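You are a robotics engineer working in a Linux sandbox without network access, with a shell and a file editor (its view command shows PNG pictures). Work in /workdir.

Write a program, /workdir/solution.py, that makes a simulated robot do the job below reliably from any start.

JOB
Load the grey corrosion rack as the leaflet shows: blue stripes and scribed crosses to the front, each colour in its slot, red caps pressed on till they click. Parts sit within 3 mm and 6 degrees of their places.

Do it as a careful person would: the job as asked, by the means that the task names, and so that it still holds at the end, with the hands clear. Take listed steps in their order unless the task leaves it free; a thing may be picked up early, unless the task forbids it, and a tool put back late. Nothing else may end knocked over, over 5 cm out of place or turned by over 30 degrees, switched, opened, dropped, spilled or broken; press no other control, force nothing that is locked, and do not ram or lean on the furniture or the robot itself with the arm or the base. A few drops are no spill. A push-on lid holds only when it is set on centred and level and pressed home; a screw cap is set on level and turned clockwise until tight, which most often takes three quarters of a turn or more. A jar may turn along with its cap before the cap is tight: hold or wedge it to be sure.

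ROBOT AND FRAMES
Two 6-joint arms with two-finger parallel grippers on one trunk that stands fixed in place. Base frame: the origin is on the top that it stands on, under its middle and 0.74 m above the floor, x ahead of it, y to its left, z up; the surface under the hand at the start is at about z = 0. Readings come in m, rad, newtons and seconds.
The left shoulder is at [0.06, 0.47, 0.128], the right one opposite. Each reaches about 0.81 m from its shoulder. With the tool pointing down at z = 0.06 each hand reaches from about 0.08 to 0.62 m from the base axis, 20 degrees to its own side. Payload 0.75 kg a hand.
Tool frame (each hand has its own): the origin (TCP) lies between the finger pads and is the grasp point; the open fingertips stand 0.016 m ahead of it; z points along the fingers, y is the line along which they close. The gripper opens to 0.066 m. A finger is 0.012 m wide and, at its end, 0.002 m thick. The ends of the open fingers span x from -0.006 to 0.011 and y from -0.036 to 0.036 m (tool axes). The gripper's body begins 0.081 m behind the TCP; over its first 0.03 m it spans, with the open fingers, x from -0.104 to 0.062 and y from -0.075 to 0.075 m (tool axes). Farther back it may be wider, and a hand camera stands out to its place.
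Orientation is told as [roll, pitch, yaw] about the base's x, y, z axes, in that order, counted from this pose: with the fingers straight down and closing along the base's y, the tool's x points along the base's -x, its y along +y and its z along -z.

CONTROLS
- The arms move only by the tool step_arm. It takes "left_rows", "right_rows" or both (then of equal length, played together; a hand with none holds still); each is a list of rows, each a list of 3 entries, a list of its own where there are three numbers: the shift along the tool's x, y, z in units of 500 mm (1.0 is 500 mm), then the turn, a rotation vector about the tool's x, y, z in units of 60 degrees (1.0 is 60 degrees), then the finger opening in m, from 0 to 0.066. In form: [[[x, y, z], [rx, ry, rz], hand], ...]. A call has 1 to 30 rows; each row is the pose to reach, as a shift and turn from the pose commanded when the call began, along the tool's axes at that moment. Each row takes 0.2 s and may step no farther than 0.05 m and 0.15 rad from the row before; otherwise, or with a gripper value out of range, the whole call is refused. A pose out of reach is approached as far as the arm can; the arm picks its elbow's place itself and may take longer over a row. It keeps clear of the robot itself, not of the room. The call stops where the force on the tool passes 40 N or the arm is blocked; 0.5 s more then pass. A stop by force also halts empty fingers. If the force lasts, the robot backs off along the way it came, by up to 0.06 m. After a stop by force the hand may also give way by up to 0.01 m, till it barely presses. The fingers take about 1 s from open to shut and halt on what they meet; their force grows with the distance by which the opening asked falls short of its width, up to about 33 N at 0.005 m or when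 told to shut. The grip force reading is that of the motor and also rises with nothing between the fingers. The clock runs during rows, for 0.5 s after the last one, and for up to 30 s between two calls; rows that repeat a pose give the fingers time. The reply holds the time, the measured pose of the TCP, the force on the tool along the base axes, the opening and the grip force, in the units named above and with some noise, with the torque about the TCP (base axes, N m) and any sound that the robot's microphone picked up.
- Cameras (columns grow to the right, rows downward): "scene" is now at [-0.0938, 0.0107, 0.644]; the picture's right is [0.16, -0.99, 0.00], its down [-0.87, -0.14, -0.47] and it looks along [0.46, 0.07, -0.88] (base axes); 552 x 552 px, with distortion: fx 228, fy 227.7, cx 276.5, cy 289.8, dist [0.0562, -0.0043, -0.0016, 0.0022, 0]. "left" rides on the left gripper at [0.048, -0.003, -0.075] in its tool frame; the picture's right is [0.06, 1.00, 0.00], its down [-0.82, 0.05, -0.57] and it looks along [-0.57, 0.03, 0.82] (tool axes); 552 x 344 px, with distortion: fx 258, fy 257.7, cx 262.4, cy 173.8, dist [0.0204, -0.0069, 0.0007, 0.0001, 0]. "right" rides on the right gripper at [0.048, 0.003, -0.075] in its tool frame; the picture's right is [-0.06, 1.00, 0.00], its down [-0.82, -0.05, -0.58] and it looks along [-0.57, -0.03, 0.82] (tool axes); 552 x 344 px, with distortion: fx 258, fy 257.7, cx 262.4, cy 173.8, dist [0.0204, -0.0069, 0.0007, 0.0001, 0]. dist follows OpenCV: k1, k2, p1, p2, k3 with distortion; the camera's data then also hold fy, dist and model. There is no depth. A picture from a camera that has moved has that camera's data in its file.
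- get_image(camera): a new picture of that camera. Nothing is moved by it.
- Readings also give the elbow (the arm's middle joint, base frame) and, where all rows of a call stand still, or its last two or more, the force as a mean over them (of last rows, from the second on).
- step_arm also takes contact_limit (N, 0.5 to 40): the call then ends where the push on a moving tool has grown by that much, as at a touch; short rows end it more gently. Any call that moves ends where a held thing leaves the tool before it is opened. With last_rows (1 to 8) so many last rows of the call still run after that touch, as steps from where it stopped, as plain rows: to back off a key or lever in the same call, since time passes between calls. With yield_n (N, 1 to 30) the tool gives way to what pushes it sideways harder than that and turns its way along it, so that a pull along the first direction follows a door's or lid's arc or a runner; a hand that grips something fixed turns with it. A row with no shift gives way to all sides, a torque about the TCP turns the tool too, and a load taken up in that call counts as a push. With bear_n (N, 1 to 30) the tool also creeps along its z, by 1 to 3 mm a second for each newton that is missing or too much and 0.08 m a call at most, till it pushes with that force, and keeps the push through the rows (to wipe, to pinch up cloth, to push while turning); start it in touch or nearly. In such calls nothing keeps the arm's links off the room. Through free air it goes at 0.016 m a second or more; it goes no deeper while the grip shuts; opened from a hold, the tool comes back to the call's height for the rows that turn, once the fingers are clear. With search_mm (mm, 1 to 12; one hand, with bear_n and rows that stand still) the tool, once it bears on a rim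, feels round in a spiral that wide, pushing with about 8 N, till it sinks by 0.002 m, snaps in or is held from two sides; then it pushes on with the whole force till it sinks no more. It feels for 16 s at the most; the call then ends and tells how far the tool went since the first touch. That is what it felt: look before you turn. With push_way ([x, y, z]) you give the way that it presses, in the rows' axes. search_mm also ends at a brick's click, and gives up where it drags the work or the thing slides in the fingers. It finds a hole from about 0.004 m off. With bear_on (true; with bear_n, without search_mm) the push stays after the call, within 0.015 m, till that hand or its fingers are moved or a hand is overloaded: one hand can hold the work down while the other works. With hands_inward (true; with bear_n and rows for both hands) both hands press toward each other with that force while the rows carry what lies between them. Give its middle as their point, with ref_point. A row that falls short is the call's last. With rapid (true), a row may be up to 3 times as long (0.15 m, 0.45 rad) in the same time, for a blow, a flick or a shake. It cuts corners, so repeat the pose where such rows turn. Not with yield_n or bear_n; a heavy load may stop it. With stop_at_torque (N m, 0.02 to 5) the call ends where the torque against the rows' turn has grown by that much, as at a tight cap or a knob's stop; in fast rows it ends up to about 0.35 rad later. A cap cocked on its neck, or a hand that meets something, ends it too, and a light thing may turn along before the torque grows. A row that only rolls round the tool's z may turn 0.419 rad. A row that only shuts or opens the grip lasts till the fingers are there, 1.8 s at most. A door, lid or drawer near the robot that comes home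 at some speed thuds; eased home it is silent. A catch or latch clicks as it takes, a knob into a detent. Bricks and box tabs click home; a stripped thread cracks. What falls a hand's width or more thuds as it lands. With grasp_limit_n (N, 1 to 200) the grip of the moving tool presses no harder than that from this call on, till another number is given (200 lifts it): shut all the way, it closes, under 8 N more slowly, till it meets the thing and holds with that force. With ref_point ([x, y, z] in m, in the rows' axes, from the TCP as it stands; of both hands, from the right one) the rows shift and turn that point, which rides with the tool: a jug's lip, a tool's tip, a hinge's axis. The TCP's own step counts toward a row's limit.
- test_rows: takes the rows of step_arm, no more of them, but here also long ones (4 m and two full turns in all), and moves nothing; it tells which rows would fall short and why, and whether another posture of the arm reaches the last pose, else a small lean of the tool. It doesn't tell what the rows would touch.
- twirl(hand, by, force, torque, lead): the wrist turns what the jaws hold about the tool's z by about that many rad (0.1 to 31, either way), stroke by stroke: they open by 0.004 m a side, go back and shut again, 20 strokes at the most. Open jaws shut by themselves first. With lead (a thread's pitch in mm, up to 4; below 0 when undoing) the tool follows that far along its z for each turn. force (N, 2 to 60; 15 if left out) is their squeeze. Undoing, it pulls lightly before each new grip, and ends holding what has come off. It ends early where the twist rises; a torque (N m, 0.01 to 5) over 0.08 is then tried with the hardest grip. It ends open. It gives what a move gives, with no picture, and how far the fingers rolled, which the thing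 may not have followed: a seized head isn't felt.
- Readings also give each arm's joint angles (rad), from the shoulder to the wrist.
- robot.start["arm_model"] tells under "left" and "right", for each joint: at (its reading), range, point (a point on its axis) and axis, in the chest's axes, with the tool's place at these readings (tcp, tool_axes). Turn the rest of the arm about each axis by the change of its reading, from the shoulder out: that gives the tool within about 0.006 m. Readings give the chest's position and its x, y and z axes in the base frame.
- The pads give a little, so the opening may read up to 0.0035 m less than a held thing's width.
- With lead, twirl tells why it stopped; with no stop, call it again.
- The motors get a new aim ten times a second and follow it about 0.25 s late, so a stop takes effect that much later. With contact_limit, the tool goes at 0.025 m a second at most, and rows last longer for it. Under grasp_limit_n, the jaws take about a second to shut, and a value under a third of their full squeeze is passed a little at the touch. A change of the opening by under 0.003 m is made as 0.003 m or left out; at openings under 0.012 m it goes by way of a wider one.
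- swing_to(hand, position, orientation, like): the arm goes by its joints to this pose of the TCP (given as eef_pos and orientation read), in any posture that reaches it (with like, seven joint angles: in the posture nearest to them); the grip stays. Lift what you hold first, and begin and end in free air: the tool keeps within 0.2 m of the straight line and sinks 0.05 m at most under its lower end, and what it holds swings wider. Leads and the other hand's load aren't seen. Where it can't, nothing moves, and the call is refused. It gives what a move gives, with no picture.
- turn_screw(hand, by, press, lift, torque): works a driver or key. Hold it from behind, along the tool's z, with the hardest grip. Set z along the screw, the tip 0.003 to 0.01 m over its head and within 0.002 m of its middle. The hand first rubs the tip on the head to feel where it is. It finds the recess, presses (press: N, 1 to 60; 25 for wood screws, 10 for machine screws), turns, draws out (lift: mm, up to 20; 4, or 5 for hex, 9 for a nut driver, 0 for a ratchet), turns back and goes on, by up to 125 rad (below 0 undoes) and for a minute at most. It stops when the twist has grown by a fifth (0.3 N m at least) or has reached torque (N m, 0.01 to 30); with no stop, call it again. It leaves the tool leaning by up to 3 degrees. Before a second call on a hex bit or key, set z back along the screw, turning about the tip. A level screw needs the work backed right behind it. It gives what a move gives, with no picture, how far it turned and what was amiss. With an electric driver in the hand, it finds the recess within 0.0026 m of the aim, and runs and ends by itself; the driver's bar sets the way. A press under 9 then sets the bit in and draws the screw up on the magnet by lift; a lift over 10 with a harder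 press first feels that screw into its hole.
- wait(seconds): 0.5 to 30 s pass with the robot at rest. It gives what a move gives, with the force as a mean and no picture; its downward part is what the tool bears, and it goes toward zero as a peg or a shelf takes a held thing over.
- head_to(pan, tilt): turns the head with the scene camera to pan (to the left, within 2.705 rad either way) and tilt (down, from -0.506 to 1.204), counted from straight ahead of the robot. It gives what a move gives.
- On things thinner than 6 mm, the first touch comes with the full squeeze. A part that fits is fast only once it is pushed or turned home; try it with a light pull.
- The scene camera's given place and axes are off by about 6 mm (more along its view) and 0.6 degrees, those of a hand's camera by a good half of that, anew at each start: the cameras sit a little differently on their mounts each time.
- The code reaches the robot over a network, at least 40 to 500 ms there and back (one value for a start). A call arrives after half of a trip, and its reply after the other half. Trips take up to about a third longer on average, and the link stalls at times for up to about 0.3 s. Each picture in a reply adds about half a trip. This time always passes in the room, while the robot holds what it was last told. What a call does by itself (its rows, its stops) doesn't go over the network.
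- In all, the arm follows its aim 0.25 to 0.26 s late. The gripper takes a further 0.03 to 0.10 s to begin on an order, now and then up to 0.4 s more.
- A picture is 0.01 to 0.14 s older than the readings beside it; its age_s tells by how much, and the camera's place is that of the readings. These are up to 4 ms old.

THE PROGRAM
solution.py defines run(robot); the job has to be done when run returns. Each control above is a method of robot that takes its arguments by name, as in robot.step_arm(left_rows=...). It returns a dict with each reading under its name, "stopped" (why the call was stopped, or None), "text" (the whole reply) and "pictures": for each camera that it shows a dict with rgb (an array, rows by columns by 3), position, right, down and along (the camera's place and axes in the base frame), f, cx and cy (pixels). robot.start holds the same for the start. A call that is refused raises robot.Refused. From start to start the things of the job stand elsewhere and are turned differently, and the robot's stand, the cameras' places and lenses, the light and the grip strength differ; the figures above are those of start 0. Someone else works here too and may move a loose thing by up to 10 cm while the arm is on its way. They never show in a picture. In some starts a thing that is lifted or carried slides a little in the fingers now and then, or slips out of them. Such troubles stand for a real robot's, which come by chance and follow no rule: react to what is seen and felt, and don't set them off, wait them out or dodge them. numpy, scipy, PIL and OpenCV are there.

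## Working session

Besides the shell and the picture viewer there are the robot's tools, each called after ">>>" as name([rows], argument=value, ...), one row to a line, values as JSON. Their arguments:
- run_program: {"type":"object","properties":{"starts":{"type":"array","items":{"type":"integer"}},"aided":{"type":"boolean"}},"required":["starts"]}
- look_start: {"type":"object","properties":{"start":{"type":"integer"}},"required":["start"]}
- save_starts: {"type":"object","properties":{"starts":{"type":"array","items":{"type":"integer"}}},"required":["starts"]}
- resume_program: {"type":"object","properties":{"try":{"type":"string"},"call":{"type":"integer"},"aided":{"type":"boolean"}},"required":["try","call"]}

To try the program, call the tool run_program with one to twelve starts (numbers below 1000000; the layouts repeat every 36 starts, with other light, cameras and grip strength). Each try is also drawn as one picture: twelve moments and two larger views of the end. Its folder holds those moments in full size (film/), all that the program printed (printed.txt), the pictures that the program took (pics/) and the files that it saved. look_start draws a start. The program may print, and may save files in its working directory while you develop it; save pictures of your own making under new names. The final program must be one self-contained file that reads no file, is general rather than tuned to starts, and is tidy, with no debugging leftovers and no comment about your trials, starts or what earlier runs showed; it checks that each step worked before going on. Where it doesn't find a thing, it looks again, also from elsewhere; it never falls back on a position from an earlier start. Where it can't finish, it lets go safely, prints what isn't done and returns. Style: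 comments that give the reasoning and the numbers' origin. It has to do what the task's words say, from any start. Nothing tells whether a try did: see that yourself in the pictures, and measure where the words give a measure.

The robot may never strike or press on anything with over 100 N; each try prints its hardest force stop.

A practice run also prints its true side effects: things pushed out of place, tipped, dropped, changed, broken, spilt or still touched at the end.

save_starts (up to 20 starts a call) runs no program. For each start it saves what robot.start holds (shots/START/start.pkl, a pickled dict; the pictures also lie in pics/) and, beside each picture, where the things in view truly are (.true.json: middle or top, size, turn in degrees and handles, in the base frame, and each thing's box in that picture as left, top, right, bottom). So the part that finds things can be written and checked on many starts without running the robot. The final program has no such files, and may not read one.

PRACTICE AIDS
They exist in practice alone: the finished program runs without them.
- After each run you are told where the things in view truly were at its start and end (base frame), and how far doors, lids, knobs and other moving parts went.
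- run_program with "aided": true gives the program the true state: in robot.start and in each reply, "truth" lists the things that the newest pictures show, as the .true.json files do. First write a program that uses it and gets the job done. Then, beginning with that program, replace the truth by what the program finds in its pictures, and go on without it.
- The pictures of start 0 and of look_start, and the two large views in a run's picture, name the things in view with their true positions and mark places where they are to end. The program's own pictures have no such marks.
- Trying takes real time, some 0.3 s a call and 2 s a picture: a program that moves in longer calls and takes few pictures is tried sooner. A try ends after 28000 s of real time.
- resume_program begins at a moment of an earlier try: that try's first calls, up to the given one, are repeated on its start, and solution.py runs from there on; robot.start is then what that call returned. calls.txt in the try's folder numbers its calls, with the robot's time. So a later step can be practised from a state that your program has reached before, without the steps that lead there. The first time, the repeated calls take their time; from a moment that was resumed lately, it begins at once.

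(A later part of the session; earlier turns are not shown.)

```bash
cd /workdir && cat src/p6*.py
```

```text
from p5_find import *


# ----------------------------------------------------------------------------------------------
# Planning: grasps, postures and ways that keep clear of everything
# ----------------------------------------------------------------------------------------------

# Least room kept round the fingers and round the rest of the arm in slow, straight moves, and
# round everything on the way between places. The arm follows a straight line to about 1.5 mm.
FINGER_ROOM, BODY_ROOM, TRAVEL_ROOM = 1.5 * MM, 4 * MM, 18 * MM
APPROACH = 0.06         # the open hand comes and goes this far along its own axis

CEILING = 0.36          # high enough to carry anything over the loaded rack
CAMERA = np.array([0.048, 0, -0.0745])
SIGHT = np.array([-np.sin(20 * DEG), 0, np.cos(20 * DEG)])     # the fingers hide least this way

SHOVE_GAP = 0.014       # the fingertips come down this far beside a thing that they are to push

# A comfortable plan costs 0 to 4. One that is not easy is compared with going by way of another
# seat, an awkward one also with setting the part down in between; the second move is a detour.
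EASY, AWKWARD, HARDEST, DETOUR = 5.0, 10.0, 18.0, 3.0

# A way to hold a kind: its width there, the squeeze (N), the points of it that may lie between the
# pads (y, z), how far beyond the TCP, the room on each side of it for the open fingers, the hand's
# slant against its axis, the headings of that slant and the hand's spins (degrees), and a cost.
# Earlier choices are preferred.
Grip = namedtuple("Grip", "width force points depths plays slants headings spins cost",
                  defaults=[range(0, 91, 15), [0], [0, 180], 0.0])
GRIPS = {
    ROD: [Grip(12, 25, [(0, 64), (0, 52)], [4, 12], [9, 4]),
          Grip(12, 25, [(0, 75), (0, 34), (0, 14)], [12], [9, 3], [90, 75], cost=4)],      # by an end
    CAP: [Grip(15, 16, [(0, 11), (0, 6)], [7, 10, 13], [7, 3.5]),
          Grip(20, 12, [(0, 10)], [11, 13], [6, 3], [90], spins=[90, -90], cost=4)],       # by its ends
    TUBE: [Grip(24, 20, [(0, 80), (0, 60)], [4, 8], [9, 4]),
           Grip(24, 20, [(0, 92), (0, 40), (0, 15)], [10], [9, 3], [90, 75], cost=4)],     # by an end
    FUNNEL: [Grip(54, 12, [(0, 67)], [2, 9], [6], range(0, 76, 15)),
             Grip(8, 15, [(0, 23)], [9, 12], [8, 4], [75, 90, 105], cost=4)],              # by its spout
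    BAR: [Grip(31, 33, [(0, 13), (30, 13), (-30, 13)], [6, 10, 13], [9, 4], [0, 10, 20, 30, 40, 48], [90, -90])],
    PANEL: [Grip(2, 33, [(0, 62), (12, 62), (-12, 62)], [4, 10], [13, 7], range(0, 51, 10), [90, -90]),
            Grip(50, 25, [(0, 62), (0, 52)], [12, 17], [7, 4], [90, 75, 60], [0, 180], cost=5)],   # by its edges
}
# Masses (kg), from how far the arm sinks under them; the other parts are too light to matter.
MASS = {ROD: 0.03, TUBE: 0.02, BAR: 0.17, PANEL: 0.02}

# How far a part can slide down between the pads and still be held: from the fingertips to its top.
SLIDE = {ROD: 0.044, TUBE: 0.034, CAP: 0.022, FUNNEL: 0.022, BAR: 0.022, PANEL: 0.026}

Grasp = namedtuple("Grasp", "cost local opening grip")      # local: the thing in the tool frame
Station = namedtuple("Station", "cost q place")             # where the fingers close or open
Plan = namedtuple("Plan", "cost arm thing grasp pick seat put")


class Room:
    """The things as obstacles, as they stand at this moment. Their heights are not in doubt."""

    def __init__(self, things, floor=0.0):
        self.things, self.floor = things, floor
        self.backs = [inv(thing.T) for thing in things]
        corners = [apply(thing.T, thing.shape.corners) for thing in things]
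        self.low = np.array([c.min(0) - thing.doubt for c, thing in zip(corners, things)])
        self.high = np.array([c.max(0) + thing.doubt * (1 - UP) for c, thing in zip(corners, things)])

    def gap(self, points, most):
        """The least distance of the points from anything, if under `most`."""
        least = min(most, points[:, 2].min() - self.floor)
        low, high = self.low - most, self.high + most
        for k in np.flatnonzero(((low < points.max(0)) & (high > points.min(0))).all(1)):
            near, thing = points[((points > low[k]) & (points < high[k])).all(1)], self.things[k]
            if len(near):
                raised = near + UP * min(thing.doubt, 2 * MM)
                beside = thing.shape.distance(apply(self.backs[k], raised)) - thing.doubt
                least = min(least, np.maximum(beside, near[:, 2] - self.high[k, 2]).min())
        return least

    def spare(self, arm, q, opening, most, held=None):
        """How much more than the least room the arm has at q; below 0 if too little."""
        parts = arm_parts(arm, q, opening)[:4]
        if held:
            parts.append((held.kind, parts[2][1] @ held.local))
        for (kind, T), room in zip(parts, (FINGER_ROOM, FINGER_ROOM, BODY_ROOM, BODY_ROOM, 0)):
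            most = self.gap(apply(T, kind.skin), most + room) - room
            if most < 0:
                break
        return most

    def free(self, arm, q):
        """Is there room to travel, also for a held thing that has slid down unnoticed?"""
        if arm.held:
            slid = apply(arm.true_pose(q) @ arm.held.local, arm.held.kind.skin) - UP * SLIDE[arm.held.kind]
            if self.gap(slid, 2 * MM) < 1 * MM:
                return False
        return self.spare(arm, q, arm.gap, TRAVEL_ROOM, arm.held) > TRAVEL_ROOM - 1e-6

    def allows(self, arm, a, b):
        """Is the straight way in joint space free? It is tried about every 4 cm."""
        count = int(np.abs(b - a) @ (0.6, 0.6, 0.45, 0.2, 0.25, 0.15) / 0.04) + 3
        return all(self.free(arm, q) for q in np.linspace(a, b, count)[1:-1])

    def hidden(self, points, eye):
        return np.any([thing.shape.hides(apply(back, points), apply(back, eye))
                       for thing, back in zip(self.things, self.backs)], 0)


def strain(q):
    """Cost of a posture: a stretched or folded elbow and a straight wrist make fine moves hard."""
    if q[2] < 0.55 or abs(q[4]) < 0.2:
        return np.inf
    over = np.array([(1.0 - q[2]) / 0.3, (q[2] - 2.6) / 0.15, (0.45 - abs(q[4])) / 0.15,
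                     (q[4] - 2.0) / 0.15]).clip(0)
    return over @ over + 0.15 * q[3] ** 2 + 0.05 * q[5] ** 2 + 1.0 * (q[4] < 0)


def step_up(arm, q, drift=(0, 0, 0)):
    """The posture one rung above q, drawn in where the arm would be stretched, or None."""
    T = shifted(arm.true_pose(q), UP * 0.025 + drift)
    wrist = apply(T, (0, 0, -WRIST_TO_TCP)) - shoulder(arm.hand)
    beyond = np.hypot(*wrist[:2]) - np.sqrt(max(0.592 ** 2 - wrist[2] ** 2, 0))
    T = shifted(T, -np.clip(beyond, 0, 0.03) * unit(wrist * (1, 1, 0)))
    return next((n for n in arm.solutions(T, 0.03) if np.abs(n - q).max() < 0.5 and abs(n[4]) > 0.12), None)


def ladder(arm, q, room=None):
    """Postures that lead up from q, edging away from what is in the way. They may start in a
    tight place, but do not make it tighter."""
    spare = lambda n: room.spare(arm, n, arm.gap, TRAVEL_ROOM, arm.held) if room else TRAVEL_ROOM
    rungs, spares = [q], [spare(q)]
    while arm.true_pose(rungs[-1])[2, 3] < CEILING:
        options = []
        for drift in [np.zeros(3)] + [rot_z(a * DEG)[:, 0] * 0.02 for a in range(0, 360, 45)]:
            n = step_up(arm, rungs[-1], drift)
            if n is not None:
                options.append((min(spare(n), spare((n + rungs[-1]) / 2) + 4 * MM) - 0.1 * np.linalg.norm(drift), n))
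                if not drift.any() and options[0][0] >= min(TRAVEL_ROOM - 1e-6, spares[-1] - 0.5 * MM):
                    break
        if not options or max(o[0] for o in options) < min(spares[0], 2 * MM) - 3 * MM:
            break
        rungs.append(max(options, key=lambda option: option[0])[1])
        spares.append(spare(rungs[-1]))
    return rungs


def crossing(arm, start, goal, room):
    """Postures that lead up from the start, across as low as is free, and down to the goal. An
    empty hand crosses above the loose parts if it can, in case one of them has been moved."""
    ladders = [ladder(arm, q, room) for q in (start, goal)]
    above = copy(room)
    for above.floor in [room.floor] if arm.held else [max(room.floor, 0.07), room.floor]:
        ends = [[rungs[:k + 1] for k, q in enumerate(rungs) if above.free(arm, q)] for rungs in ladders]
        for up, down in sorted(product(*ends), key=lambda pair: len(pair[0]) + len(pair[1])):
            if above.allows(arm, up[-1], down[-1]):
                return up[1:] + down[::-1]
    return None


def escapes(arm, room):
    """Short straight moves that give a hand in a tight place more room, as postures."""
    now = room.spare(arm, arm.q, arm.gap, TRAVEL_ROOM, arm.held)
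    for way in (-arm.T[:3, 2], unit(UP - arm.T[:3, 2]), UP, unit(shoulder(arm.hand) + UP * 0.3 - arm.T[:3, 3])):
        path = [arm.q]
        for distance in (0.01, 0.02, 0.035, 0.05, 0.07):
            path += [q for q in arm.solutions(shifted(arm.T, way * distance), 0.03)
                     if np.abs(q - path[-1]).max() < 0.5][:1]
        spare = [room.spare(arm, q, arm.gap, TRAVEL_ROOM, arm.held) for q in path[1:]]
        if len(spare) == 5 and min(spare) > min(now, 0) - 1 * MM and spare[-1] > now:
            yield path[1:]


def route(arm, goal, room):
    """A free way to the goal; if need be, the hand turns at a place high before its shoulder."""
    corners = crossing(arm, arm.q, goal, room)
    for turn in (0.4, -0.2, 0.9):
        if corners is None:
            way = -turn * SIDE[arm.hand]
            via = arm.solutions(tool_pose(apply(at(*shoulder(arm.hand), way), (0.3, 0, 0.22)), way, 0.6))[0]
            first = crossing(arm, arm.q, np.r_[via[:5], arm.q[5]], room)
            second = first and crossing(arm, np.r_[via[:5], goal[5]], goal, room)
            if second and room.allows(arm, first[-1], np.r_[via[:5], goal[5]]):
                corners = first + [np.r_[via[:5], goal[5]]] + second
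    return corners


def blind(points):
    """Which points (tool frame) are outside the hand camera's picture or behind the open fingers."""
    x, y, z = (points - CAMERA).T
    down, aside = np.arctan2(-x, z), np.arctan2(np.abs(y), np.hypot(x, z))
    return (down < 3 * DEG) | (aside > 42 * DEG) | (down > 22 * DEG) & (aside > 15 * DEG)


def viewpoints(arm, point, distances, tilts, spins=(0,)):
    """Postures from which the hand's camera looks at the point, each with the camera's place."""
    ahead = heading(point - shoulder(arm.hand))
    for distance, tilt, turn, spin in product(distances, tilts, range(-180, 180, 30), spins):
        R = tool_pose(point, ahead + turn * DEG, tilt * DEG, spin * DEG)[:3, :3]
        eye = point - distance * R @ SIGHT
        for q in arm.solutions(pose(R, eye - R @ CAMERA)):
            if strain(q) < 2 and q[4] > 0 and abs(q[3]) < 1.6:
                yield q, eye


def grasps(thing):
    """All ways to hold the thing, with a cost for slant and for the later choices."""
    found = []
    for grip in GRIPS[thing.kind]:
        numbered = map(enumerate, (grip.points, grip.depths, grip.plays))
        for ((a, (y, z)), (b, depth), (c, play)), slant, spin in product(product(*numbered), grip.slants, grip.spins):
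            cost = grip.cost + ((slant - grip.slants[0]) / 40) ** 2 + 0.4 * (spin * slant > 0)
            for way in grip.headings[:1 + (slant > 0)]:
                tool = tool_pose((0, y * MM, z * MM), way * DEG, slant * DEG, spin * DEG)
                local = at(PAD_MIDDLE_X, 0, depth * MM) @ inv(tool)
                if thing.shape.distance(apply(inv(local), HAND.skin)).min() > BODY_ROOM:
                    found.append(Grasp(cost + 1.5 * (a > 0) + 0.4 * b + c, local, (grip.width + 2 * play) * MM, grip))
    return sorted(found, key=lambda grasp: grasp.cost)


def turns(kind, base, place):
    """The place, with a round thing turned in all ways that leave the fingers closing level."""
    if not kind.turned:
        return [place]
    upright = abs((base @ place.local)[2, 2]) > 0.9
    return [place._replace(local=place.local @ at(yaw=a * DEG)) for a in range(0, 360, 15 if upright else 180)]


def way_out(T, depth):
    """The direction in which a thing at T comes free."""
    return T[:3, 2] if depth else UP


def stations(arm, grasp, base, places):
    found, back = [], inv(grasp.local)
    for place in places:
        tool = base @ place.local @ back
        if tool[2, 2] < 0.1:
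            found += [Station(strain(q) + place.cost, q, place) for q in arm.solutions(tool)]
    return sorted((s for s in found if s.cost < np.inf), key=lambda s: s.cost)


def tightness(arm, grasp, seat, station, room):
    """Cost for the lack of room at a station and on the straight ways into and out of it."""
    T = seat.pose(station.place.local)
    tool, spare = T @ inv(grasp.local), 8 * MM
    out = way_out(T, station.place.depth) * (station.place.depth + SLIDE[seat.kind])
    for step, shares in ((-APPROACH * tool[:3, 2], (0, 0.15, 0.35, 0.65, 1)), (out, (0.3, 0.65, 1))):
        q = station.q
        for share in shares:
            found = [n for n in arm.solutions(shifted(tool, share * step), 0.05)
                     if np.abs(n - q).max() < 0.6 and n[2] > 0.45 and abs(n[4]) > 0.15]
            if not found:
                return np.inf
            q = found[0]
            spare = room.spare(arm, q, grasp.opening, spare)
            if spare < 0:
                return np.inf
    return 2.5 * (1 - spare / (8 * MM)) ** 2


def shoves(arms, thing, obstacles):
    """Ways to push a loose thing to where a hand can take it: arm, posture beside it, and step."""
    others = [t for t in obstacles if t is not thing]
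    room, skin = Room(others), apply(thing.T, thing.kind.skin) + UP * 5 * MM
    for length, way in product((0.03, 0.06, 0.09), [rot_z(a * DEG)[:, 0] for a in range(0, 360, 30)]):
        if min(room.gap(skin + way * s, 2 * MM) for s in np.linspace(0.005, length, 8)) < min(room.gap(skin, 2 * MM), 1.9 * MM):
            continue
        behind = thing.middle - way * np.arange(0, 0.2, MM)[:, None]
        tip = behind[np.argmax(thing.shape.distance(apply(inv(thing.T), behind)) > SHOVE_GAP)]
        tip[2], step, options = skin[:, 2].min() + 2 * MM, way * (length + SHOVE_GAP), []
        for arm, tilt in product(arms, range(0, 50, 8)):
            tool = tool_pose(tip, heading(tip - shoulder(arm.hand)), tilt * DEG) @ at(-PAD_MIDDLE_X, 0, -FINGERTIP_Z)
            path = [tool @ at(z=-APPROACH), tool, shifted(tool, step / 2), shifted(tool, step)]
            path = [q for T in path for q in arm.solutions(T)[:1] if strain(q) < np.inf]
            if len(path) == 4 and min(room.spare(arm, q, 0.0, MM) for q in path) > 0:
                options.append((strain(path[1]) + (tilt / 20) ** 2, arm, path[1], step))
        if options and Moves(arms, Thing(thing.kind, shifted(thing.T, way * length)), others).can_take(EASY):
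            yield min(options, key=lambda option: option[0])


class Moves:
    """Plans for moving one thing. What is found out for a grasp at one seat serves for all plans."""

    def __init__(self, arms, thing, obstacles):
        self.thing, self.room = thing, Room([t for t in obstacles if t is not thing])
        self.here = Seat(thing.kind, thing, STANDING, thing.seat.home.depth / MM if thing.seat else 0)
        self.choices = list(product(grasps(thing), arms))
        self.in_hand = [(arm.grasp._replace(cost=0.0, local=thing.local), arm) for arm in arms if arm.held is thing]
        self.reached, self.best = {}, {}

    def reach(self, grasp, arm, seat, taking):
        """The postures for taking the thing from the seat or putting it there, room apart."""
        key = id(grasp), arm, seat, taking
        if key not in self.reached:
            base = seat.pose(STANDING)
            places = [p for place in ([seat.home] if taking else seat.entries) for p in turns(seat.kind, base, place)]
            self.reached[key] = stations(arm, grasp, base, places)
        return self.reached[key]

    def station(self, grasp, arm, seat, taking):
        """The cheapest of these postures with the room counted in, or None."""
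        key = id(grasp), arm, seat, taking
        if key not in self.best:
            best = Station(HARDEST, None, None)
            for station in self.reach(grasp, arm, seat, taking):
                if station.cost < best.cost:
                    cost = station.cost + tightness(arm, grasp, seat, station, self.room)
                    best = station._replace(cost=cost) if cost < best.cost else best
            self.best[key] = best if best.place else None
        return self.best[key]

    def can_take(self, limit=np.inf):
        found = (self.station(*choice, self.here, True) for choice in self.choices)
        return bool(self.in_hand) or any(station and station.cost < limit for station in found)

    def plan(self, seat, limit, source=None):
        """The cheapest way under `limit` to bring the thing to the seat, or None. It is taken from
        the seat `source` if that is given, else from where it is, which may be in a hand."""
        held, best = self.in_hand and not source, None
        ends = [(seat, False)] if held else [(seat, False), (source, True)] if source else [(self.here, True), (seat, False)]
        for grasp, arm in self.in_hand if held else self.choices:
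            cost = grasp.cost + 4.0 * sum(a is arm and s is seat and np.allclose(local, grasp.local, atol=0.05)
                                          for a, local, s in self.thing.failures)
            if cost >= limit or not all(self.reach(grasp, arm, *end) for end in ends):
                continue
            if cost + sum(self.reach(grasp, arm, *end)[0].cost for end in ends) < limit and all(
                    self.station(grasp, arm, *end) for end in ends):
                chosen = {end[1]: self.station(grasp, arm, *end) for end in ends}
                cost += sum(station.cost for station in chosen.values())
                if cost < limit:
                    best, limit = Plan(cost, arm, self.thing, grasp, chosen.get(True), seat, chosen[False]), cost
        return best
```

```bash
cd /workdir && cat src/p5*.py; cat inj.py
```

```text
from p4_vision import *


# ----------------------------------------------------------------------------------------------
# Finding things in one picture
# ----------------------------------------------------------------------------------------------

TABLE_LOW, TABLE_HIGH = np.array([0.0, -0.72]), np.array([0.8, 0.72])    # the part that is searched
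ON_LEVEL = (0.02, 0.02, 0.3 * MM, 0.002, 0.002, 0.3)       # free to slide and turn, but resting


def on_table(points):
    return ((points[..., :2] > TABLE_LOW) & (points[..., :2] < TABLE_HIGH)).all(-1)


def support(things, point):
    """The flat thing under this point (None for the table), and the height of its top."""
    for thing in things:
        top = {RACK: RACK_TOP, TRAY: TRAY_TOP}.get(thing.kind)
        if top and np.all(np.abs(apply(inv(thing.T), point)[:2]) < thing.shape.boxes[0][1, :2]):
            return thing, top * MM
    return None, 0.0


def group_of(thing, things):
    """The thing, with those that sit in it so snugly that their edges show its place too."""
    snug = {STAND: PANEL, RACK: BAR}.get(thing.kind)
    return [thing] + [t for t in things if t.carrier is thing and t.seat and t.kind is snug]


def blobs(view, mask, kind):
    """Middles of the patches in the mask that could be a thing of this kind, largest first."""
    joined = cv2.morphologyEx((mask & view.free).astype(np.uint8), cv2.MORPH_CLOSE, np.ones((3, 3)))
    _, _, stats, centres = cv2.connectedComponentsWithStats(joined)
    height = apply(kind.rests[0], kind.shape.middle)[2]
    sides = np.sort(np.ptp(kind.shape.corners, axis=0))
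    found = []
    for area, uv in zip(stats[1:, cv2.CC_STAT_AREA], centres[1:]):
        point = view.on_level(uv, height)[0]
        scale = view.focal[0] / ((point - view.eye) @ view.T[:3, 2])
        if on_table(point) and 0.08 < area / (sides[1] * sides[2] * scale ** 2) < 5:
            found.append((area, tuple(uv)))
    return [np.array(uv) for _, uv in sorted(found, reverse=True)]


def coverage(view, thing, others):
    """How much of the thing's outline in the picture is filled with its colour."""
    if thing.colour is None:
        return 0.5
    points = np.vstack([apply(thing.T, hull.mean(0) + share * (hull - hull.mean(0)))
                        for hull in thing.shape.hulls for share in (0.2, 0.45, 0.7)])
    shown = view.sees(view.project(points))
    for other in others + view.limbs:
        if other is not thing and other is not thing.carrier:
            back = inv(other.T)
            shown &= ~other.shape.hides(apply(back, points), apply(back, view.eye))
    return view.lookup(view.colours[thing.colour], view.project(points))[shown].sum() / (shown.sum() + 1)


def showing(view, thing, others):
    """1 if enough of the thing's edges are in plain view to judge by, else less."""
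    edges = len(thing.shape.edges(apply(inv(thing.T), view.eye))[0])
    return min(1, len(view.edges_of(thing, others)[0]) / (0.3 * edges))


def plausibility(view, thing, others, sunk=False):
    """Less than 1 if little of the thing shows, or if it would be stuck in another. The models
    have no holes, so a part that may have sunk into one is allowed a fifth of itself in there."""
    skin = apply(thing.T, thing.kind.skin)
    stuck = any((other.shape.distance(apply(inv(other.T), skin)) < -4 * MM - other.doubt / 2).mean() > 0.2 * sunk
                for other in others if other.carrier is not thing)
    return showing(view, thing, others) * (0.4 if stuck else 1)


def recognise(view, thing, things, uv, reach):
    """Try each way in which the thing can rest near this pixel; keep the best, return its score."""
    kind, group = thing.kind, group_of(thing, things)
    others = [t for t in things if t is not thing]
    step, results = 10 * DEG, []
    for rest in kind.rests:
        middle = apply(rest, kind.shape.middle)
        carrier, level = support(others, view.on_level(uv, middle[2] + 0.01)[0])
        if kind in (RACK, TRAY, STAND, LEAFLET):
            carrier, level = None, 0.0
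        point = view.on_level(uv, middle[2] + level)[0]
        upright, trials = kind.turned and abs(rest[2, 2]) > 0.9, []
        for yaw in [0] if upright else np.arange(-kind.swivel * DEG, kind.swivel * DEG, step):
            thing.put(at(*point, yaw) @ at(*-middle) @ rest, carrier)
            trials.append((search(view, group, others, reach), thing.T))
        scores = np.array([score for score, _ in trials])
        peaks = np.flatnonzero(maximum_filter(scores, 3, mode="wrap") == scores)
        for T in [trials[k][1] for k in peaks[np.argsort(-scores[peaks])[:4]]]:
            thing.put(T, carrier)
            search(view, group, others, reach / 3, [0] if upright else np.linspace(-step, step, 5) / 2)
            score = fit([view], group, others, at(*thing.middle), ON_LEVEL)[0] / 2
            score = (score + view.best_shift(group, others, 1)[0]) * plausibility(view, thing, others)
            # From afar, a standing funnel looks much like one that lies a little farther off.
            results.append((score * (1.15 if upright and kind is FUNNEL else 1), thing.T, carrier))
    score, T, carrier = max(results, key=lambda result: result[0])
    thing.put(T, carrier)
    return score


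def discover(view, thing, things, tries=3):
    """Look for the thing at the largest patches of its colour, with all that could be taken for it
    blanked out. Returns a score, pose and carrier for each patch, the best first."""
    alike = {CAP: (FUNNEL, PANEL), BAR: (TRAY,), PANEL: (CAP, FUNNEL, STAND)}.get(thing.kind, ())
    others = [t for t in things if t is not thing and t.carrier is not thing]
    known = [t for t in others if t.kind in (thing.kind, *alike)]
    # The leaflet has pictures of all parts. Only a funnel is tall enough to show in front of it.
    known += [Thing(LEAFLET, t.T @ at(z=0.07 * (thing.kind is FUNNEL))) for t in others if t.kind is LEAFLET]
    if thing.colour:
        mask = view.colours["bright" if thing.kind is BAR else thing.colour] > (0.3 if thing.kind is CAP else 0.5)
    else:
        mask = view.unexplained(others)
    mask &= ~view.covered_by(known + [Thing(MOUNTS, STANDING)], 2)
    view, results = view.without(known), []
    for uv in blobs(view, mask, thing.kind)[:tries]:
        score = recognise(view, thing, things, uv, max(0.6 * thing.shape.radius, 0.012))
        results.append((score, thing.T, thing.carrier))
    return sorted(results, key=lambda result: -result[0])


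def votes(view, thing, others, points):
    """For each point: 1 if the picture speaks for the thing being there, -1 if against, else 0."""
    # Closing fills in a panel's cross. A colour that another thing accounts for tells nothing.
    size = int(4 * MM * view.focal[0] / np.linalg.norm(points.mean(0) - view.eye)) + 2
    image = 2 * cv2.morphologyEx(view.colours[thing.colour], cv2.MORPH_CLOSE, np.ones((size, size))) - 1
    alike = view.covered_by([t for t in others if t.colour == thing.colour or t.kind is LEAFLET], 1)
    uv = view.project(points)
    found = view.lookup(np.where(alike, image.clip(None, 0), image), uv) * view.sees(uv)
    for other in others + view.limbs:
        behind = np.flatnonzero(view.lookup(view.covered_by([other]), uv) & (found != 0))
        back = inv(other.T)
        found[behind[other.shape.hides(apply(back, points[behind]), apply(back, view.eye))]] = 0
    return found


def locate(views, thing, things, spot, reach):
    """Poses in which a vivid part may have come to lie, in any way, within reach of the spot.
    The pictures vote for the cells of a grid, and random poses climb to where the area that they
    show gathers the most votes."""
    others, shape, random = [t for t in things if t is not thing], thing.shape, np.random.default_rng(0)
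    cell = (reach + shape.radius) / 32
    corner, size = np.r_[spot[:2] - 32 * cell, 0], (65, 65, int((max(spot[2], 0.05) + shape.radius) / cell) + 5)
    points = corner + cell * np.indices(size).reshape(3, -1).T
    grids = [gaussian_filter(votes(view, thing, others, points).reshape(size), 0.5) for view in views]
    skin = random.permutation(thing.kind.skin)[:90]
    normals = np.array([shape.distance(skin + d) - shape.distance(skin - d) for d in np.eye(3) * 3 * MM]).T
    normals = np.array([(1, 0, 0) if thing.kind is PANEL else unit(normal) for normal in normals])
    skin = 0.95 * (skin - shape.middle)

    def score(turns, middles):
        cells, total = (skin @ turns.transpose(0, 2, 1) + middles[:, None] - corner) / cell, 0
        for view, grid in zip(views, grids):
            way = ((view.eye - middles)[:, None] @ turns)[:, 0]
            area = np.abs(way @ normals.T) / np.linalg.norm(way, axis=1)[:, None] ** 3
            total = total + (map_coordinates(grid, cells.T, order=1, cval=-1).T * area).mean(1)
        return total

    chance = sum(grids).ravel().clip(0) ** 4 + 1e-12
    middles = points[random.choice(len(points), 3000, p=chance / chance.sum())]
    turns = Rotation.random(len(middles), random_state=0).as_matrix()
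    scores = score(turns, middles)
    for stride in np.geomspace(0.5, 0.02, 90):
        kept = np.argsort(-scores)[:max(len(scores) * 24 // 25, 200)]
        turns, middles, scores = turns[kept], middles[kept], scores[kept]
        steps = random.normal(0, stride, (2, len(middles), 3))
        tried = Rotation.from_rotvec(steps[0]).as_matrix() @ turns, middles + steps[1] * shape.radius / 3
        new = score(*tried)
        better = new > scores
        turns[better], middles[better], scores[better] = tried[0][better], tried[1][better], new[better]
    found = []
    for _ in range(5):
        k = scores.argmax()
        # The outline is much the same with the part turned end over end, or back to front.
        flips = ((1, 1, 1), (1, -1, -1), (-1, -1, 1), (-1, 1, -1))[:2 if thing.kind.turned else 4]
        found += [pose(turns[k] * flip, middles[k]) @ at(*-shape.middle) for flip in flips]
        scores[(np.linalg.norm(middles - middles[k], axis=1) < 0.1 * shape.radius)
               & (np.abs(turns[:, :, 2] @ turns[k][:, 2]) > 0.99)] = -np.inf
    return found


def borne_out(views, thing, things):
    """Fit a part's pose, free in all directions, and tell how well the pictures bear it out."""
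    others = [t for t in things if t is not thing]
    share = fit(views, [thing], things, at(*thing.middle), spread(4, 8), (6, 4, 3, 2, 1.5, 1.5))[0]
    if thing.kind in VIVID:
        share *= min(1, np.median([coverage(view, thing, others) for view in views]) / 0.5)
    above = apply(thing.T, thing.shape.corners)[:, 2].min() > -4 * MM
    return share * above * np.sort([plausibility(view, thing, others, True) for view in views])[-2:].mean()


def sample(view, image, thing, points, others):
    """Mean of the image at those points of the thing (mm) that show; nan if too few do."""
    points = apply(thing.T, np.array(points) * MM)
    uv = view.project(points)
    shown = view.sees(uv)
    for other in others:
        back = inv(other.T)
        shown &= ~other.shape.hides(apply(back, points), apply(back, view.eye))
    return view.lookup(image, uv)[shown].mean(0) if shown.mean() > 0.3 else np.nan


def read_stripe(view, bar, others):
    """Turn the bar's frame so that the blue stripe is at its front. If the face towards the camera
    is plain, the stripe is on the other one."""
    side = np.sign(apply(inv(bar.T), view.eye)[0])
    blue = sample(view, view.colours["blue"], bar, [(16 * side, y, 13) for y in range(-100, 101, 5)], others)
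    if not (abs(unit(view.eye - bar.middle) @ bar.T[:3, 0]) > 0.2 and abs(blue - 0.35) > 0.15):
        return False
    if (blue > 0.35) != (side < 0):
        bar.T = bar.T @ at(0.8 * MM, yaw=np.pi)
    return True


def read_panel(view, panel, others):
    """Read the panel's colour, and turn its frame so that the cross is at its front. The cross
    is the only thing on a panel that has much blue in it."""
    x = np.sign(apply(inv(panel.T), view.eye)[0])
    plain = [(x, y, z) for y, z in product((-4, 0, 4), (60, 65, 70))]
    plain += [(x, y, z) for y, z in product((-20, -16, 16, 20), (42, 45, 48))]
    cross = [(x, 0.73 * s * d, 46.5 + d) for s, d in product((1, -1), range(-16, 17, 2))]
    shares = [sample(view, view.colours[name], panel, plain, others) for name in PANEL_COLOURS]
    blue = cv2.dilate(view.rgb[..., 2], np.ones((3, 3)))
    contrast = sample(view, blue, panel, cross, others) / sample(view, blue, panel, plain, others)
    face_on = abs(unit(view.eye - panel.middle) @ panel.T[:3, 0])
    if not (np.max(shares) > 0.4 and contrast > 0 and face_on > 0.25):
        return False
    panel.colour = PANEL_COLOURS[np.argmax(shares)]
    if (contrast > 1.25) != (x < 0):
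        panel.T = panel.T @ at(yaw=np.pi)
    return True
"""Practice only: let go of parts just after they were lifted, to exercise the recovery."""
import numpy as np, dev
def inject(C,robot,plan):
    rng=np.random.default_rng(dev.start_no()+plan.get('seed',0)); left={k:v for k,v in plan.items() if k!='seed'}; pick=C.Job.pick; done=[]
    def dropping(j,p):
        pick(j,p); name=p.thing.kind.name
        if left.get(name,0)<=0 or p.thing in done or rng.random()<.3: return
        left[name]-=1; done.append(p.thing); arm=p.arm
        way=p.seat.pose()[:3,3]-arm.T[:3,3]; way[2]=0
        step=C.UP*rng.uniform(0,.05)+C.unit(way)*rng.choice([0,1])*rng.uniform(0,.03)+np.r_[rng.normal(0,.002,2),0]
        try: arm.line(C.shifted(arm.T,step),rest=False)
        except C.Trouble: pass
        dev.T('INJECT',p.thing,(p.thing.middle*1e3).round(),(step*1e3).round())
        arm.fingers(min(arm.gap+.008,.066)); arm.fingers(0.0)
        raise C.Trouble(f'TEST drop of the {name}')
    C.Job.pick=dropping
```

```bash
cd /workdir && for s in 18 19; do echo == $s; grep "INJECT\|MOVE\|PRINT\|!!\|make_out" runs/025_start$s/trace.txt | sed -E 's/ +/ /g; s/ q [\[0].*//' | cut -c1-150 | awk '!(/PRINT/ && $0==p){print} {p=$0}' | head -90; done
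```

```text
== 18
 77 155 MOVE right rod [ 278. -338. 10.] -> [430. 30. 23.] cost 0.7 (g0.6 pick 0.2 put 0.0) slant 30 cam low open 30 depth 26
 89 178 INJECT rod [ 282. -333. 152.] [ 5. 4. 36.]
 90 180 !! step_arm None thud
 91 181 PRINT Trying again, as TEST drop of the rod.
 106 206 make_out rod 0.58 [ 168.3 -284.6 7.5] [-0.94, 0.33, -0.01] cpu 3.1
 106 206 MOVE right rod [ 280. -389. 10.] -> [430. 30. 23.] cost 0.8 (g0.6 pick 0.2 put 0.0) slant 30 cam low open 30 depth 26
 135 258 MOVE right rod [ 213. -300. 8.] -> [430. -39. 24.] cost 6.3 (g4.0 pick 1.6 put 0.7) slant 90 cam low open 30 depth 26
 162 308 MOVE right cap [ 279. -287. 10.] -> [430. 31. 104.] cost 2.2 (g1.4 pick 0.8 put 0.0) slant 30 cam low open 29 depth 12
 174 337 INJECT cap [ 286. -290. 71.] [ 6. -2. 29.]
 176 341 PRINT Trying again, as TEST drop of the cap.
 191 368 make_out cap 0.82 [ 286. -291.3 21.1] [-0.01, -0.02, 1.0] cpu 2.3
 191 368 MOVE right cap [ 286. -291. 11.] -> [430. 31. 104.] cost 2.5 (g1.8 pick 0.4 put 0.3) slant 30 cam high open 29 depth 12
 214 416 PRINT Trying again, as the cap has slid in the fingers.
 215 418 MOVE right cap [432. 31. 130.] -> [430. 31. 104.] cost 0.3 (g0.0 pick 0.0 put 0.3) slant 49 cam high open 29 depth 12
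 248 468 !! step_arm None snap
 250 471 MOVE right cap [ 301. -192. 7.] -> [430. -39. 104.] cost 10.7 (g7.2 pick 2.3 put 1.3) slant 75 cam high open 22 depth 12
 289 554 !! step_arm None snap
 291 557 MOVE right tube [ 438. -266. 10.] -> [430. 108. 23.] cost 2.0 (g1.3 pick 0.3 put 0.4) slant 45 cam low open 42 depth 28
 302 578 INJECT tube [ 442. -237. 155.] [ 0. 31. 45.]
 303 580 !! step_arm None thud
 304 582 PRINT Trying again, as TEST drop of the tube.
 319 611 make_out tube 0.91 [ 441. -235.2 61.3] [-0.0, 0.0, 1.0] cpu 3.3
 319 611 MOVE right tube [ 439. -362. 11.] -> [430. 108. 23.] cost 2.0 (g1.3 pick 0.3 put 0.4) slant 45 cam low open 42 depth 28
 350 669 MOVE right tube [ 441. -235. 11.] -> [ 429. -116. 23.] cost 0.0 (g0.0 pick 0.0 put 0.0) slant 0 cam high open 42 depth 28
 380 718 MOVE right funnel [ 577. -459. 0.] -> [430. 108. 85.] cost 1.7 (g1.3 pick 0.3 put 0.2) slant 45 cam low open 66 depth 38
 391 739 INJECT funnel [ 570. -439. 89.] [-5. 19. 31.]
 393 744 PRINT Trying again, as TEST drop of the funnel.
 408 774 make_out funnel 0.82 [ 578.9 -446. 18.4] [0.86, -0.37, 0.36] cpu 4.5
 408 774 MOVE right funnel [ 209. -266. 0.] -> [430. 108. 85.] cost 1.8 (g1.3 pick 0.4 put 0.2) slant 45 cam low open 66 depth 38
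 434 826 MOVE right funnel [ 548. -433. 6.] -> [ 429. -115. 84.] cost 4.0 (g3.5 pick 0.0 put 0.4) slant 75 cam low open 66 depth 38
 473 899 MOVE left bar [572. 342. -0.] -> [354. -4. 23.] cost 3.0 (g0.4 pick 0.3 put 2.3) slant 0 cam high open 49 depth 29
 485 926 INJECT bar [571. 343. 31.] [-0. 1. 0.]
 487 928 PRINT Trying again, as TEST drop of the bar.
 502 958 make_out bar 0.91 [572.5 342.9 10.5] [-0.01, -0.01, 1.0] cpu 3.2
 505 966 MOVE left bar [442. 305. -0.] -> [354. -4. 23.] cost 3.0 (g0.4 pick 0.3 put 2.3) slant 0 cam high open 49 depth 29
 515 989 !! step_arm stopped in row 4 (left hand): the held thing left the tool; the commanded pose is now the measured one None
 515 989 PRINT Trying again, as the left arm was stopped: stopped in row 4 (left hand): the held thing left the tool; the commanded pose is now the me
 531 1018 make_out bar 0.93 [441.6 305. 10.5] [-0.02, 0.0, 1.0] cpu 3.4
 534 1025 MOVE left bar [572. 344. -0.] -> [354. -4. 23.] cost 3.7 (g0.8 pick 0.2 put 2.6) slant 0 cam high open 49 depth 29
 561 1075 MOVE left bar [441. 305. -0.] -> [289. -5. 24.] cost 1.1 (g0.8 pick 0.3 put 0.0) slant 0 cam high open 49 depth 29
 593 1129 MOVE left red panel [304. 396. 14.] -> [351. -95. 30.] cost 3.1 (g1.0 pick 0.3 put 1.8) slant 40 cam low open 28 depth 7
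 604 1151 INJECT red panel [302. 389. 123.] [ 1. -12. 27.]
 606 1154 PRINT Trying again, as TEST drop of the panel.
 621 1182 make_out red panel 0.89 [304.9 405.4 50.6] [0.14, 0.92, 0.37] cpu 4.6
 621 1182 MOVE left red panel [300. 371. 37.] -> [351. -95. 30.] cost 3.0 (g2.0 pick 0.1 put 0.9) slant 50 cam low open 28 depth 9
 655 1249 MOVE left black panel [358. 331. 13.] -> [351. -35. 30.] cost 1.5 (g0.2 pick 0.2 put 1.1) slant 20 cam low open 28 depth 9
 665 1268 INJECT black panel [362. 330. 110.] [ 4. 1. 16.]
 667 1270 PRINT Trying again, as TEST drop of the panel.
 682 1298 make_out black panel 0.82 [325.1 334.3 47.5] [-0.93, 0.13, 0.34] cpu 7.7
 682 1298 MOVE left black panel [367. 388. 13.] -> [351. -35. 30.] cost 1.5 (g0.2 pick 0.2 put 1.1) slant 20 cam low open 28 depth 9
 693 1325 INJECT black panel [369. 391. 99.] [ 1. -1. 6.]
 695 1328 PRINT Trying again, as TEST drop of the panel.
 710 1354 make_out black panel 0.37 [367. 389.6 50.7] [0.0, 0.0, 1.0] seat cpu 6.3
 719 1374 make_out black panel 0.42 [367. 389.6 50.7] [0.0, 0.0, 1.0] seat cpu 5.5
 731 1400 make_out black panel 0.25 [352.9 95. 25.3] [-0.01, 1.0, -0.0] cpu 6.2
 740 1420 make_out black panel 0.15 [364.8 27.2 23.7] [0.31, 0.95, 0.0] cpu 6.7
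 749 1440 make_out black panel 0.02 [347.7 65.3 24.9] [-0.37, -0.93, -0.03] cpu 7.4
 758 1466 make_out black panel 0.03 [385.1 -83.4 38.1] [0.19, -0.4, 0.9] cpu 3.4
 779 1505 make_out black panel 0.00 [390.5 -85.8 41.8] [0.08, -0.22, 0.97] cpu 1.8
 791 1527 make_out black panel 0.14 [666.7 666.3 0.1] [-1.0, 0.0, 0.0] cpu 3.8
 803 1551 make_out black panel 0.00 [367. 389.6 50.7] [0.0, 0.0, 1.0] seat cpu 4.9
 815 1579 make_out black panel 0.17 [ 446.9 -130. 24.1] [0.51, -0.86, 0.02] cpu 6.4
 824 1604 make_out black panel 0.00 [ 556. -705.9 -2.4] [1.0, -0.03, -0.02] cpu 2.6
 839 1632 make_out black panel 0.10 [343.7 68.8 24.3] [-0.59, -0.81, 0.02] cpu 8.3
 848 1655 make_out black panel 0.13 [359.6 22.2 27.4] [0.0, -1.0, 0.0] cpu 5.2
 857 1678 make_out black panel 0.09 [423.9 -47.5 52.7] [-0.37, -0.25, 0.89] cpu 4.0
 875 1714 make_out black panel 0.00 [ 610.6 -731.9 1. ] [0.83, 0.56, -0.08] cpu 3.0
 890 1748 make_out black panel 0.00 [ 570.8 -704.3 2.1] [-0.91, -0.41, 0.02] cpu 3.0
 908 1778 PRINT Trying again, as no hand can bring a panel to its seat.
 908 1778 MOVE left green panel [276. 221. 14.] -> [351. 25. 30.] cost 1.4 (g0.5 pick 0.1 put 0.9) slant 10 cam low open 28 depth 9
 935 1831 MOVE left yellow panel [339. 209. 14.] -> [351. 85. 30.] cost 3.3 (g0.1 pick 0.1 put 3.2) slant 10 cam low open 28 depth 5
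 964 1877 MOVE left green panel [286. 280. 14.] -> [285. -94. 31.] cost 1.0 (g0.6 pick 0.2 put 0.2) slant 30 cam low open 28 depth 15
1007 1945 MOVE left yellow panel [349. 270. 13.] -> [285. -34. 30.] cost 0.4 (g0.2 pick 0.1 put 0.0) slant 20 cam low open 28 depth 15
1038 1993 MOVE left red panel [295. 340. 14.] -> [285. 26. 30.] cost 0.2 (g0.0 pick 0.1 put 0.1) slant 0 cam high open 28 depth 15
1042 2000 PRINT Trying again, as the red panel lies otherwise than it seemed.
1042 2000 MOVE left red panel [292. 332. 14.] -> [285. 26. 30.] cost 0.4 (g0.1 pick 0.3 put 0.0) slant 10 cam low open 28 depth 15
1070 2040 MOVE left black panel [360. 329. 35.] -> [285. 86. 30.] cost 4.8 (g1.6 pick 2.4 put 0.7) slant 20 cam high open 16 depth 9
1076 2056 PRINT Trying again, as the black panel is not where it was.
1090 2086 make_out black panel 0.25 [374. 341.3 0.6] [0.26, 0.97, -0.01] cpu 7.5
1099 2107 make_out black panel 0.39 [347.7 373.6 41. ] [-0.06, -0.96, 0.27] cpu 3.8
1111 2131 make_out black panel 0.05 [312.8 125.6 24.4] [0.02, 1.0, -0.03] cpu 7.1
1120 2155 make_out black panel 0.18 [365.9 56.7 61.1] [-0.02, 0.22, 0.98] cpu 7.9
1129 2179 make_out black panel 0.55 [352.4 0.8 22.3] [0.0, 1.0, -0.02] cpu 9.4
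1129 2179 PRINT Trying again, as no hand can bring a panel to its seat.
1137 2220 PRINT Not done: panels of the rear row, panels of the front row.
== 19
 77 146 MOVE right rod [ 265. -414. 10.] -> [426. -19. 23.] cost 0.2 (g0.1 pick 0.0 put 0.0) slant 15 cam low open 30 depth 26
 87 167 INJECT rod [ 263. -419. 162.] [ 1. -3. 46.]
 89 171 PRINT Trying again, as TEST drop of the rod.
 104 196 make_out rod 0.49 [ 313. -452.3 8.5] [1.0, -0.09, 0.0] cpu 3.3
 113 213 make_out rod 0.63 [ 247. -163.4 23.7] [-0.01, 1.0, -0.0] cpu 3.8
 113 213 MOVE right rod [ 266. -367. 10.] -> [426. -19. 23.] cost 0.1 (g0.1 pick 0.0 put 0.0) slant 15 cam low open 30 depth 26
 118 226 PRINT Trying again, as the rod is not where it was.
 132 247 MOVE right rod [ 263. -368. 11.] -> [426. -19. 23.] cost 0.8 (g0.6 pick 0.2 put 0.0) slant 30 cam low open 30 depth 26
 137 259 PRINT Trying again, as the rod is not where it was.
 163 302 make_out rod 0.69 [ 237.9 -367.2 9.2] [-0.1, -1.0, 0.01] cpu 4.1
 176 340 PRINT Trying again, as no hand can bring a rod to its seat.
 176 340 MOVE right tube [ 428. -404. 11.] -> [426. 58. 23.] cost 0.6 (g0.6 pick 0.0 put 0.1) slant 30 cam low open 42 depth 28
 186 385 INJECT tube [ 423. -405. 134.] [ 1. -2. 27.]
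 188 389 PRINT Trying again, as TEST drop of the tube.
 203 413 make_out tube 0.93 [ 426. -404.2 60.9] [-0.0, -0.0, 1.0] seat cpu 3.4
 203 413 MOVE right tube [ 434. -307. 11.] -> [426. 58. 23.] cost 0.6 (g0.6 pick 0.0 put 0.1) slant 30 cam low open 42 depth 28
 231 461 MOVE right tube [ 426. -404. 11.] -> [ 427. -167. 24.] cost 0.0 (g0.0 pick 0.0 put 0.0) slant 0 cam high open 42 depth 28
 258 507 MOVE left funnel [185. -48. 0.] -> [424. 58. 85.] cost 0.1 (g0.1 pick 0.0 put 0.0) slant 15 cam low open 66 depth 38
 269 526 INJECT funnel [186. -49. 74.] [ 2. -2. 20.]
 271 532 PRINT Trying again, as TEST drop of the funnel.
 285 561 make_out funnel 0.81 [186.4 -50.4 36.6] [0.0, -0.0, 1.0] cpu 4.3
 285 561 MOVE left funnel [186. -50. 1.] -> [424. 58. 85.] cost 0.6 (g0.6 pick 0.0 put 0.0) slant 30 cam low open 66 depth 38
 311 613 MOVE right funnel [ 218. -501. 0.] -> [ 427. -168. 85.] cost 0.0 (g0.0 pick 0.0 put 0.0) slant 0 cam high open 66 depth 38
 346 671 MOVE left bar [568. 259. 0.] -> [349. -55. 23.] cost 1.2 (g1.1 pick 0.2 put 0.0) slant 20 cam low open 49 depth 29
 356 690 INJECT bar [549. 235. 56.] [-17. -20. 32.]
 358 693 PRINT Trying again, as TEST drop of the bar.
 373 722 make_out bar 0.95 [549.2 239.4 13.6] [-0.04, 0.01, 1.0] cpu 3.8
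 376 729 MOVE left bar [396. 340. 0.] -> [349. -55. 23.] cost 1.4 (g1.1 pick 0.3 put 0.0) slant 20 cam low open 49 depth 29
 403 779 MOVE left bar [550. 239. 2.] -> [284. -55. 22.] cost 0.9 (g0.5 pick 0.3 put 0.2) slant 10 cam low open 49 depth 29
 440 839 MOVE left red panel [179. 361. 13.] -> [281. -25. 29.] cost 1.1 (g0.1 pick 0.7 put 0.3) slant 10 cam low open 28 depth 15
 449 860 INJECT red panel [182. 346. 116.] [ 1. -17. 23.]
 451 863 PRINT Trying again, as TEST drop of the panel.
 466 890 make_out red panel 0.87 [134.5 321.6 -0.6] [0.89, 0.45, 0.01] cpu 6.0
 466 890 MOVE left red panel [206. 310. 13.] -> [281. -85. 29.] cost 1.5 (g0.6 pick 0.9 put 0.1) slant 30 cam low open 28 depth 15
 476 920 INJECT red panel [207. 294. 125.] [ 1. -15. 32.]
 478 923 PRINT Trying again, as TEST drop of the panel.
 493 951 make_out red panel 0.96 [159.9 269. 1.4] [0.89, 0.45, 0.0] cpu 6.3
 493 951 MOVE left red panel [126. 252. 1.] -> [206. 309. 13.] cost 11.6 (g6.4 pick 2.5 put 2.7) slant 90 cam low open 58 depth 17
 520 1010 MOVE left red panel [202. 305. 13.] -> [ 347. -145. 29.] cost 5.4 (g3.3 pick 0.0 put 2.1) slant 40 cam high open 28 depth 7
 548 1064 PRINT Trying again, as the red panel has slid in the fingers.
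 549 1067 MOVE left red panel [ 354. -145. 57.] -> [280. -85. 30.] cost 0.4 (g0.0 pick 0.0 put 0.4) slant 39 cam high open 28 depth 15
 569 1097 MOVE right red panel [281. -84. 29.] -> [ 347. -144. 29.] cost 3.2 (g0.1 pick 0.1 put 3.1) slant 10 cam low open 28 depth 5
 608 1169 make_out red panel 0.83 [ 359.7 -143.7 64.3] [-0.33, -0.01, -0.94] cpu 5.9
 608 1169 PRINT Trying again, as the red panel is not home in its seat.
 608 1169 MOVE left black panel [264. 336. 13.] -> [347. -84. 29.] cost 2.2 (g0.6 pick 0.2 put 1.4) slant 30 cam low open 28 depth 9
 618 1193 INJECT black panel [263. 337. 118.] [-1. -2. 26.]
 620 1196 PRINT Trying again, as TEST drop of the panel.
 635 1225 make_out black panel 0.47 [263.3 336.8 50.5] [-0.0, 0.0, 1.0] seat cpu 7.9
 644 1246 make_out black panel 0.63 [263.3 336.8 50.5] [-0.0, 0.0, 1.0] seat cpu 6.1
 644 1246 MOVE left black panel [237. 390. 13.] -> [347. -84. 29.] cost 2.8 (g0.6 pick 0.9 put 1.4) slant 30 cam low open 28 depth 9
 672 1297 MOVE left green panel [261. 201. 14.] -> [346. -24. 30.] cost 1.8 (g0.2 pick 0.0 put 1.5) slant 20 cam low open 28 depth 7
 698 1336 MOVE left yellow panel [316. 230. 14.] -> [345. 35. 30.] cost 3.1 (g0.1 pick 0.0 put 3.0) slant 10 cam low open 28 depth 5
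 728 1382 MOVE left green panel [230. 256. 14.] -> [ 281. -145. 29.] cost 3.1 (g1.0 pick 1.6 put 0.5) slant 40 cam low open 28 depth 15
 757 1427 MOVE left yellow panel [288. 286. 14.] -> [280. -84. 30.] cost 0.7 (g0.6 pick 0.1 put 0.1) slant 30 cam low open 28 depth 15
 789 1477 PRINT Trying again, as no hand can bring a panel to its seat.
 789 1477 MOVE left black panel [261. 339. 13.] -> [279. 35. 29.] cost 0.7 (g0.0 pick 0.0 put 0.7) slant 0 cam high open 28 depth 9
 827 1568 PRINT Not done: rods, caps, panels of the rear row, panels of the front row.
```

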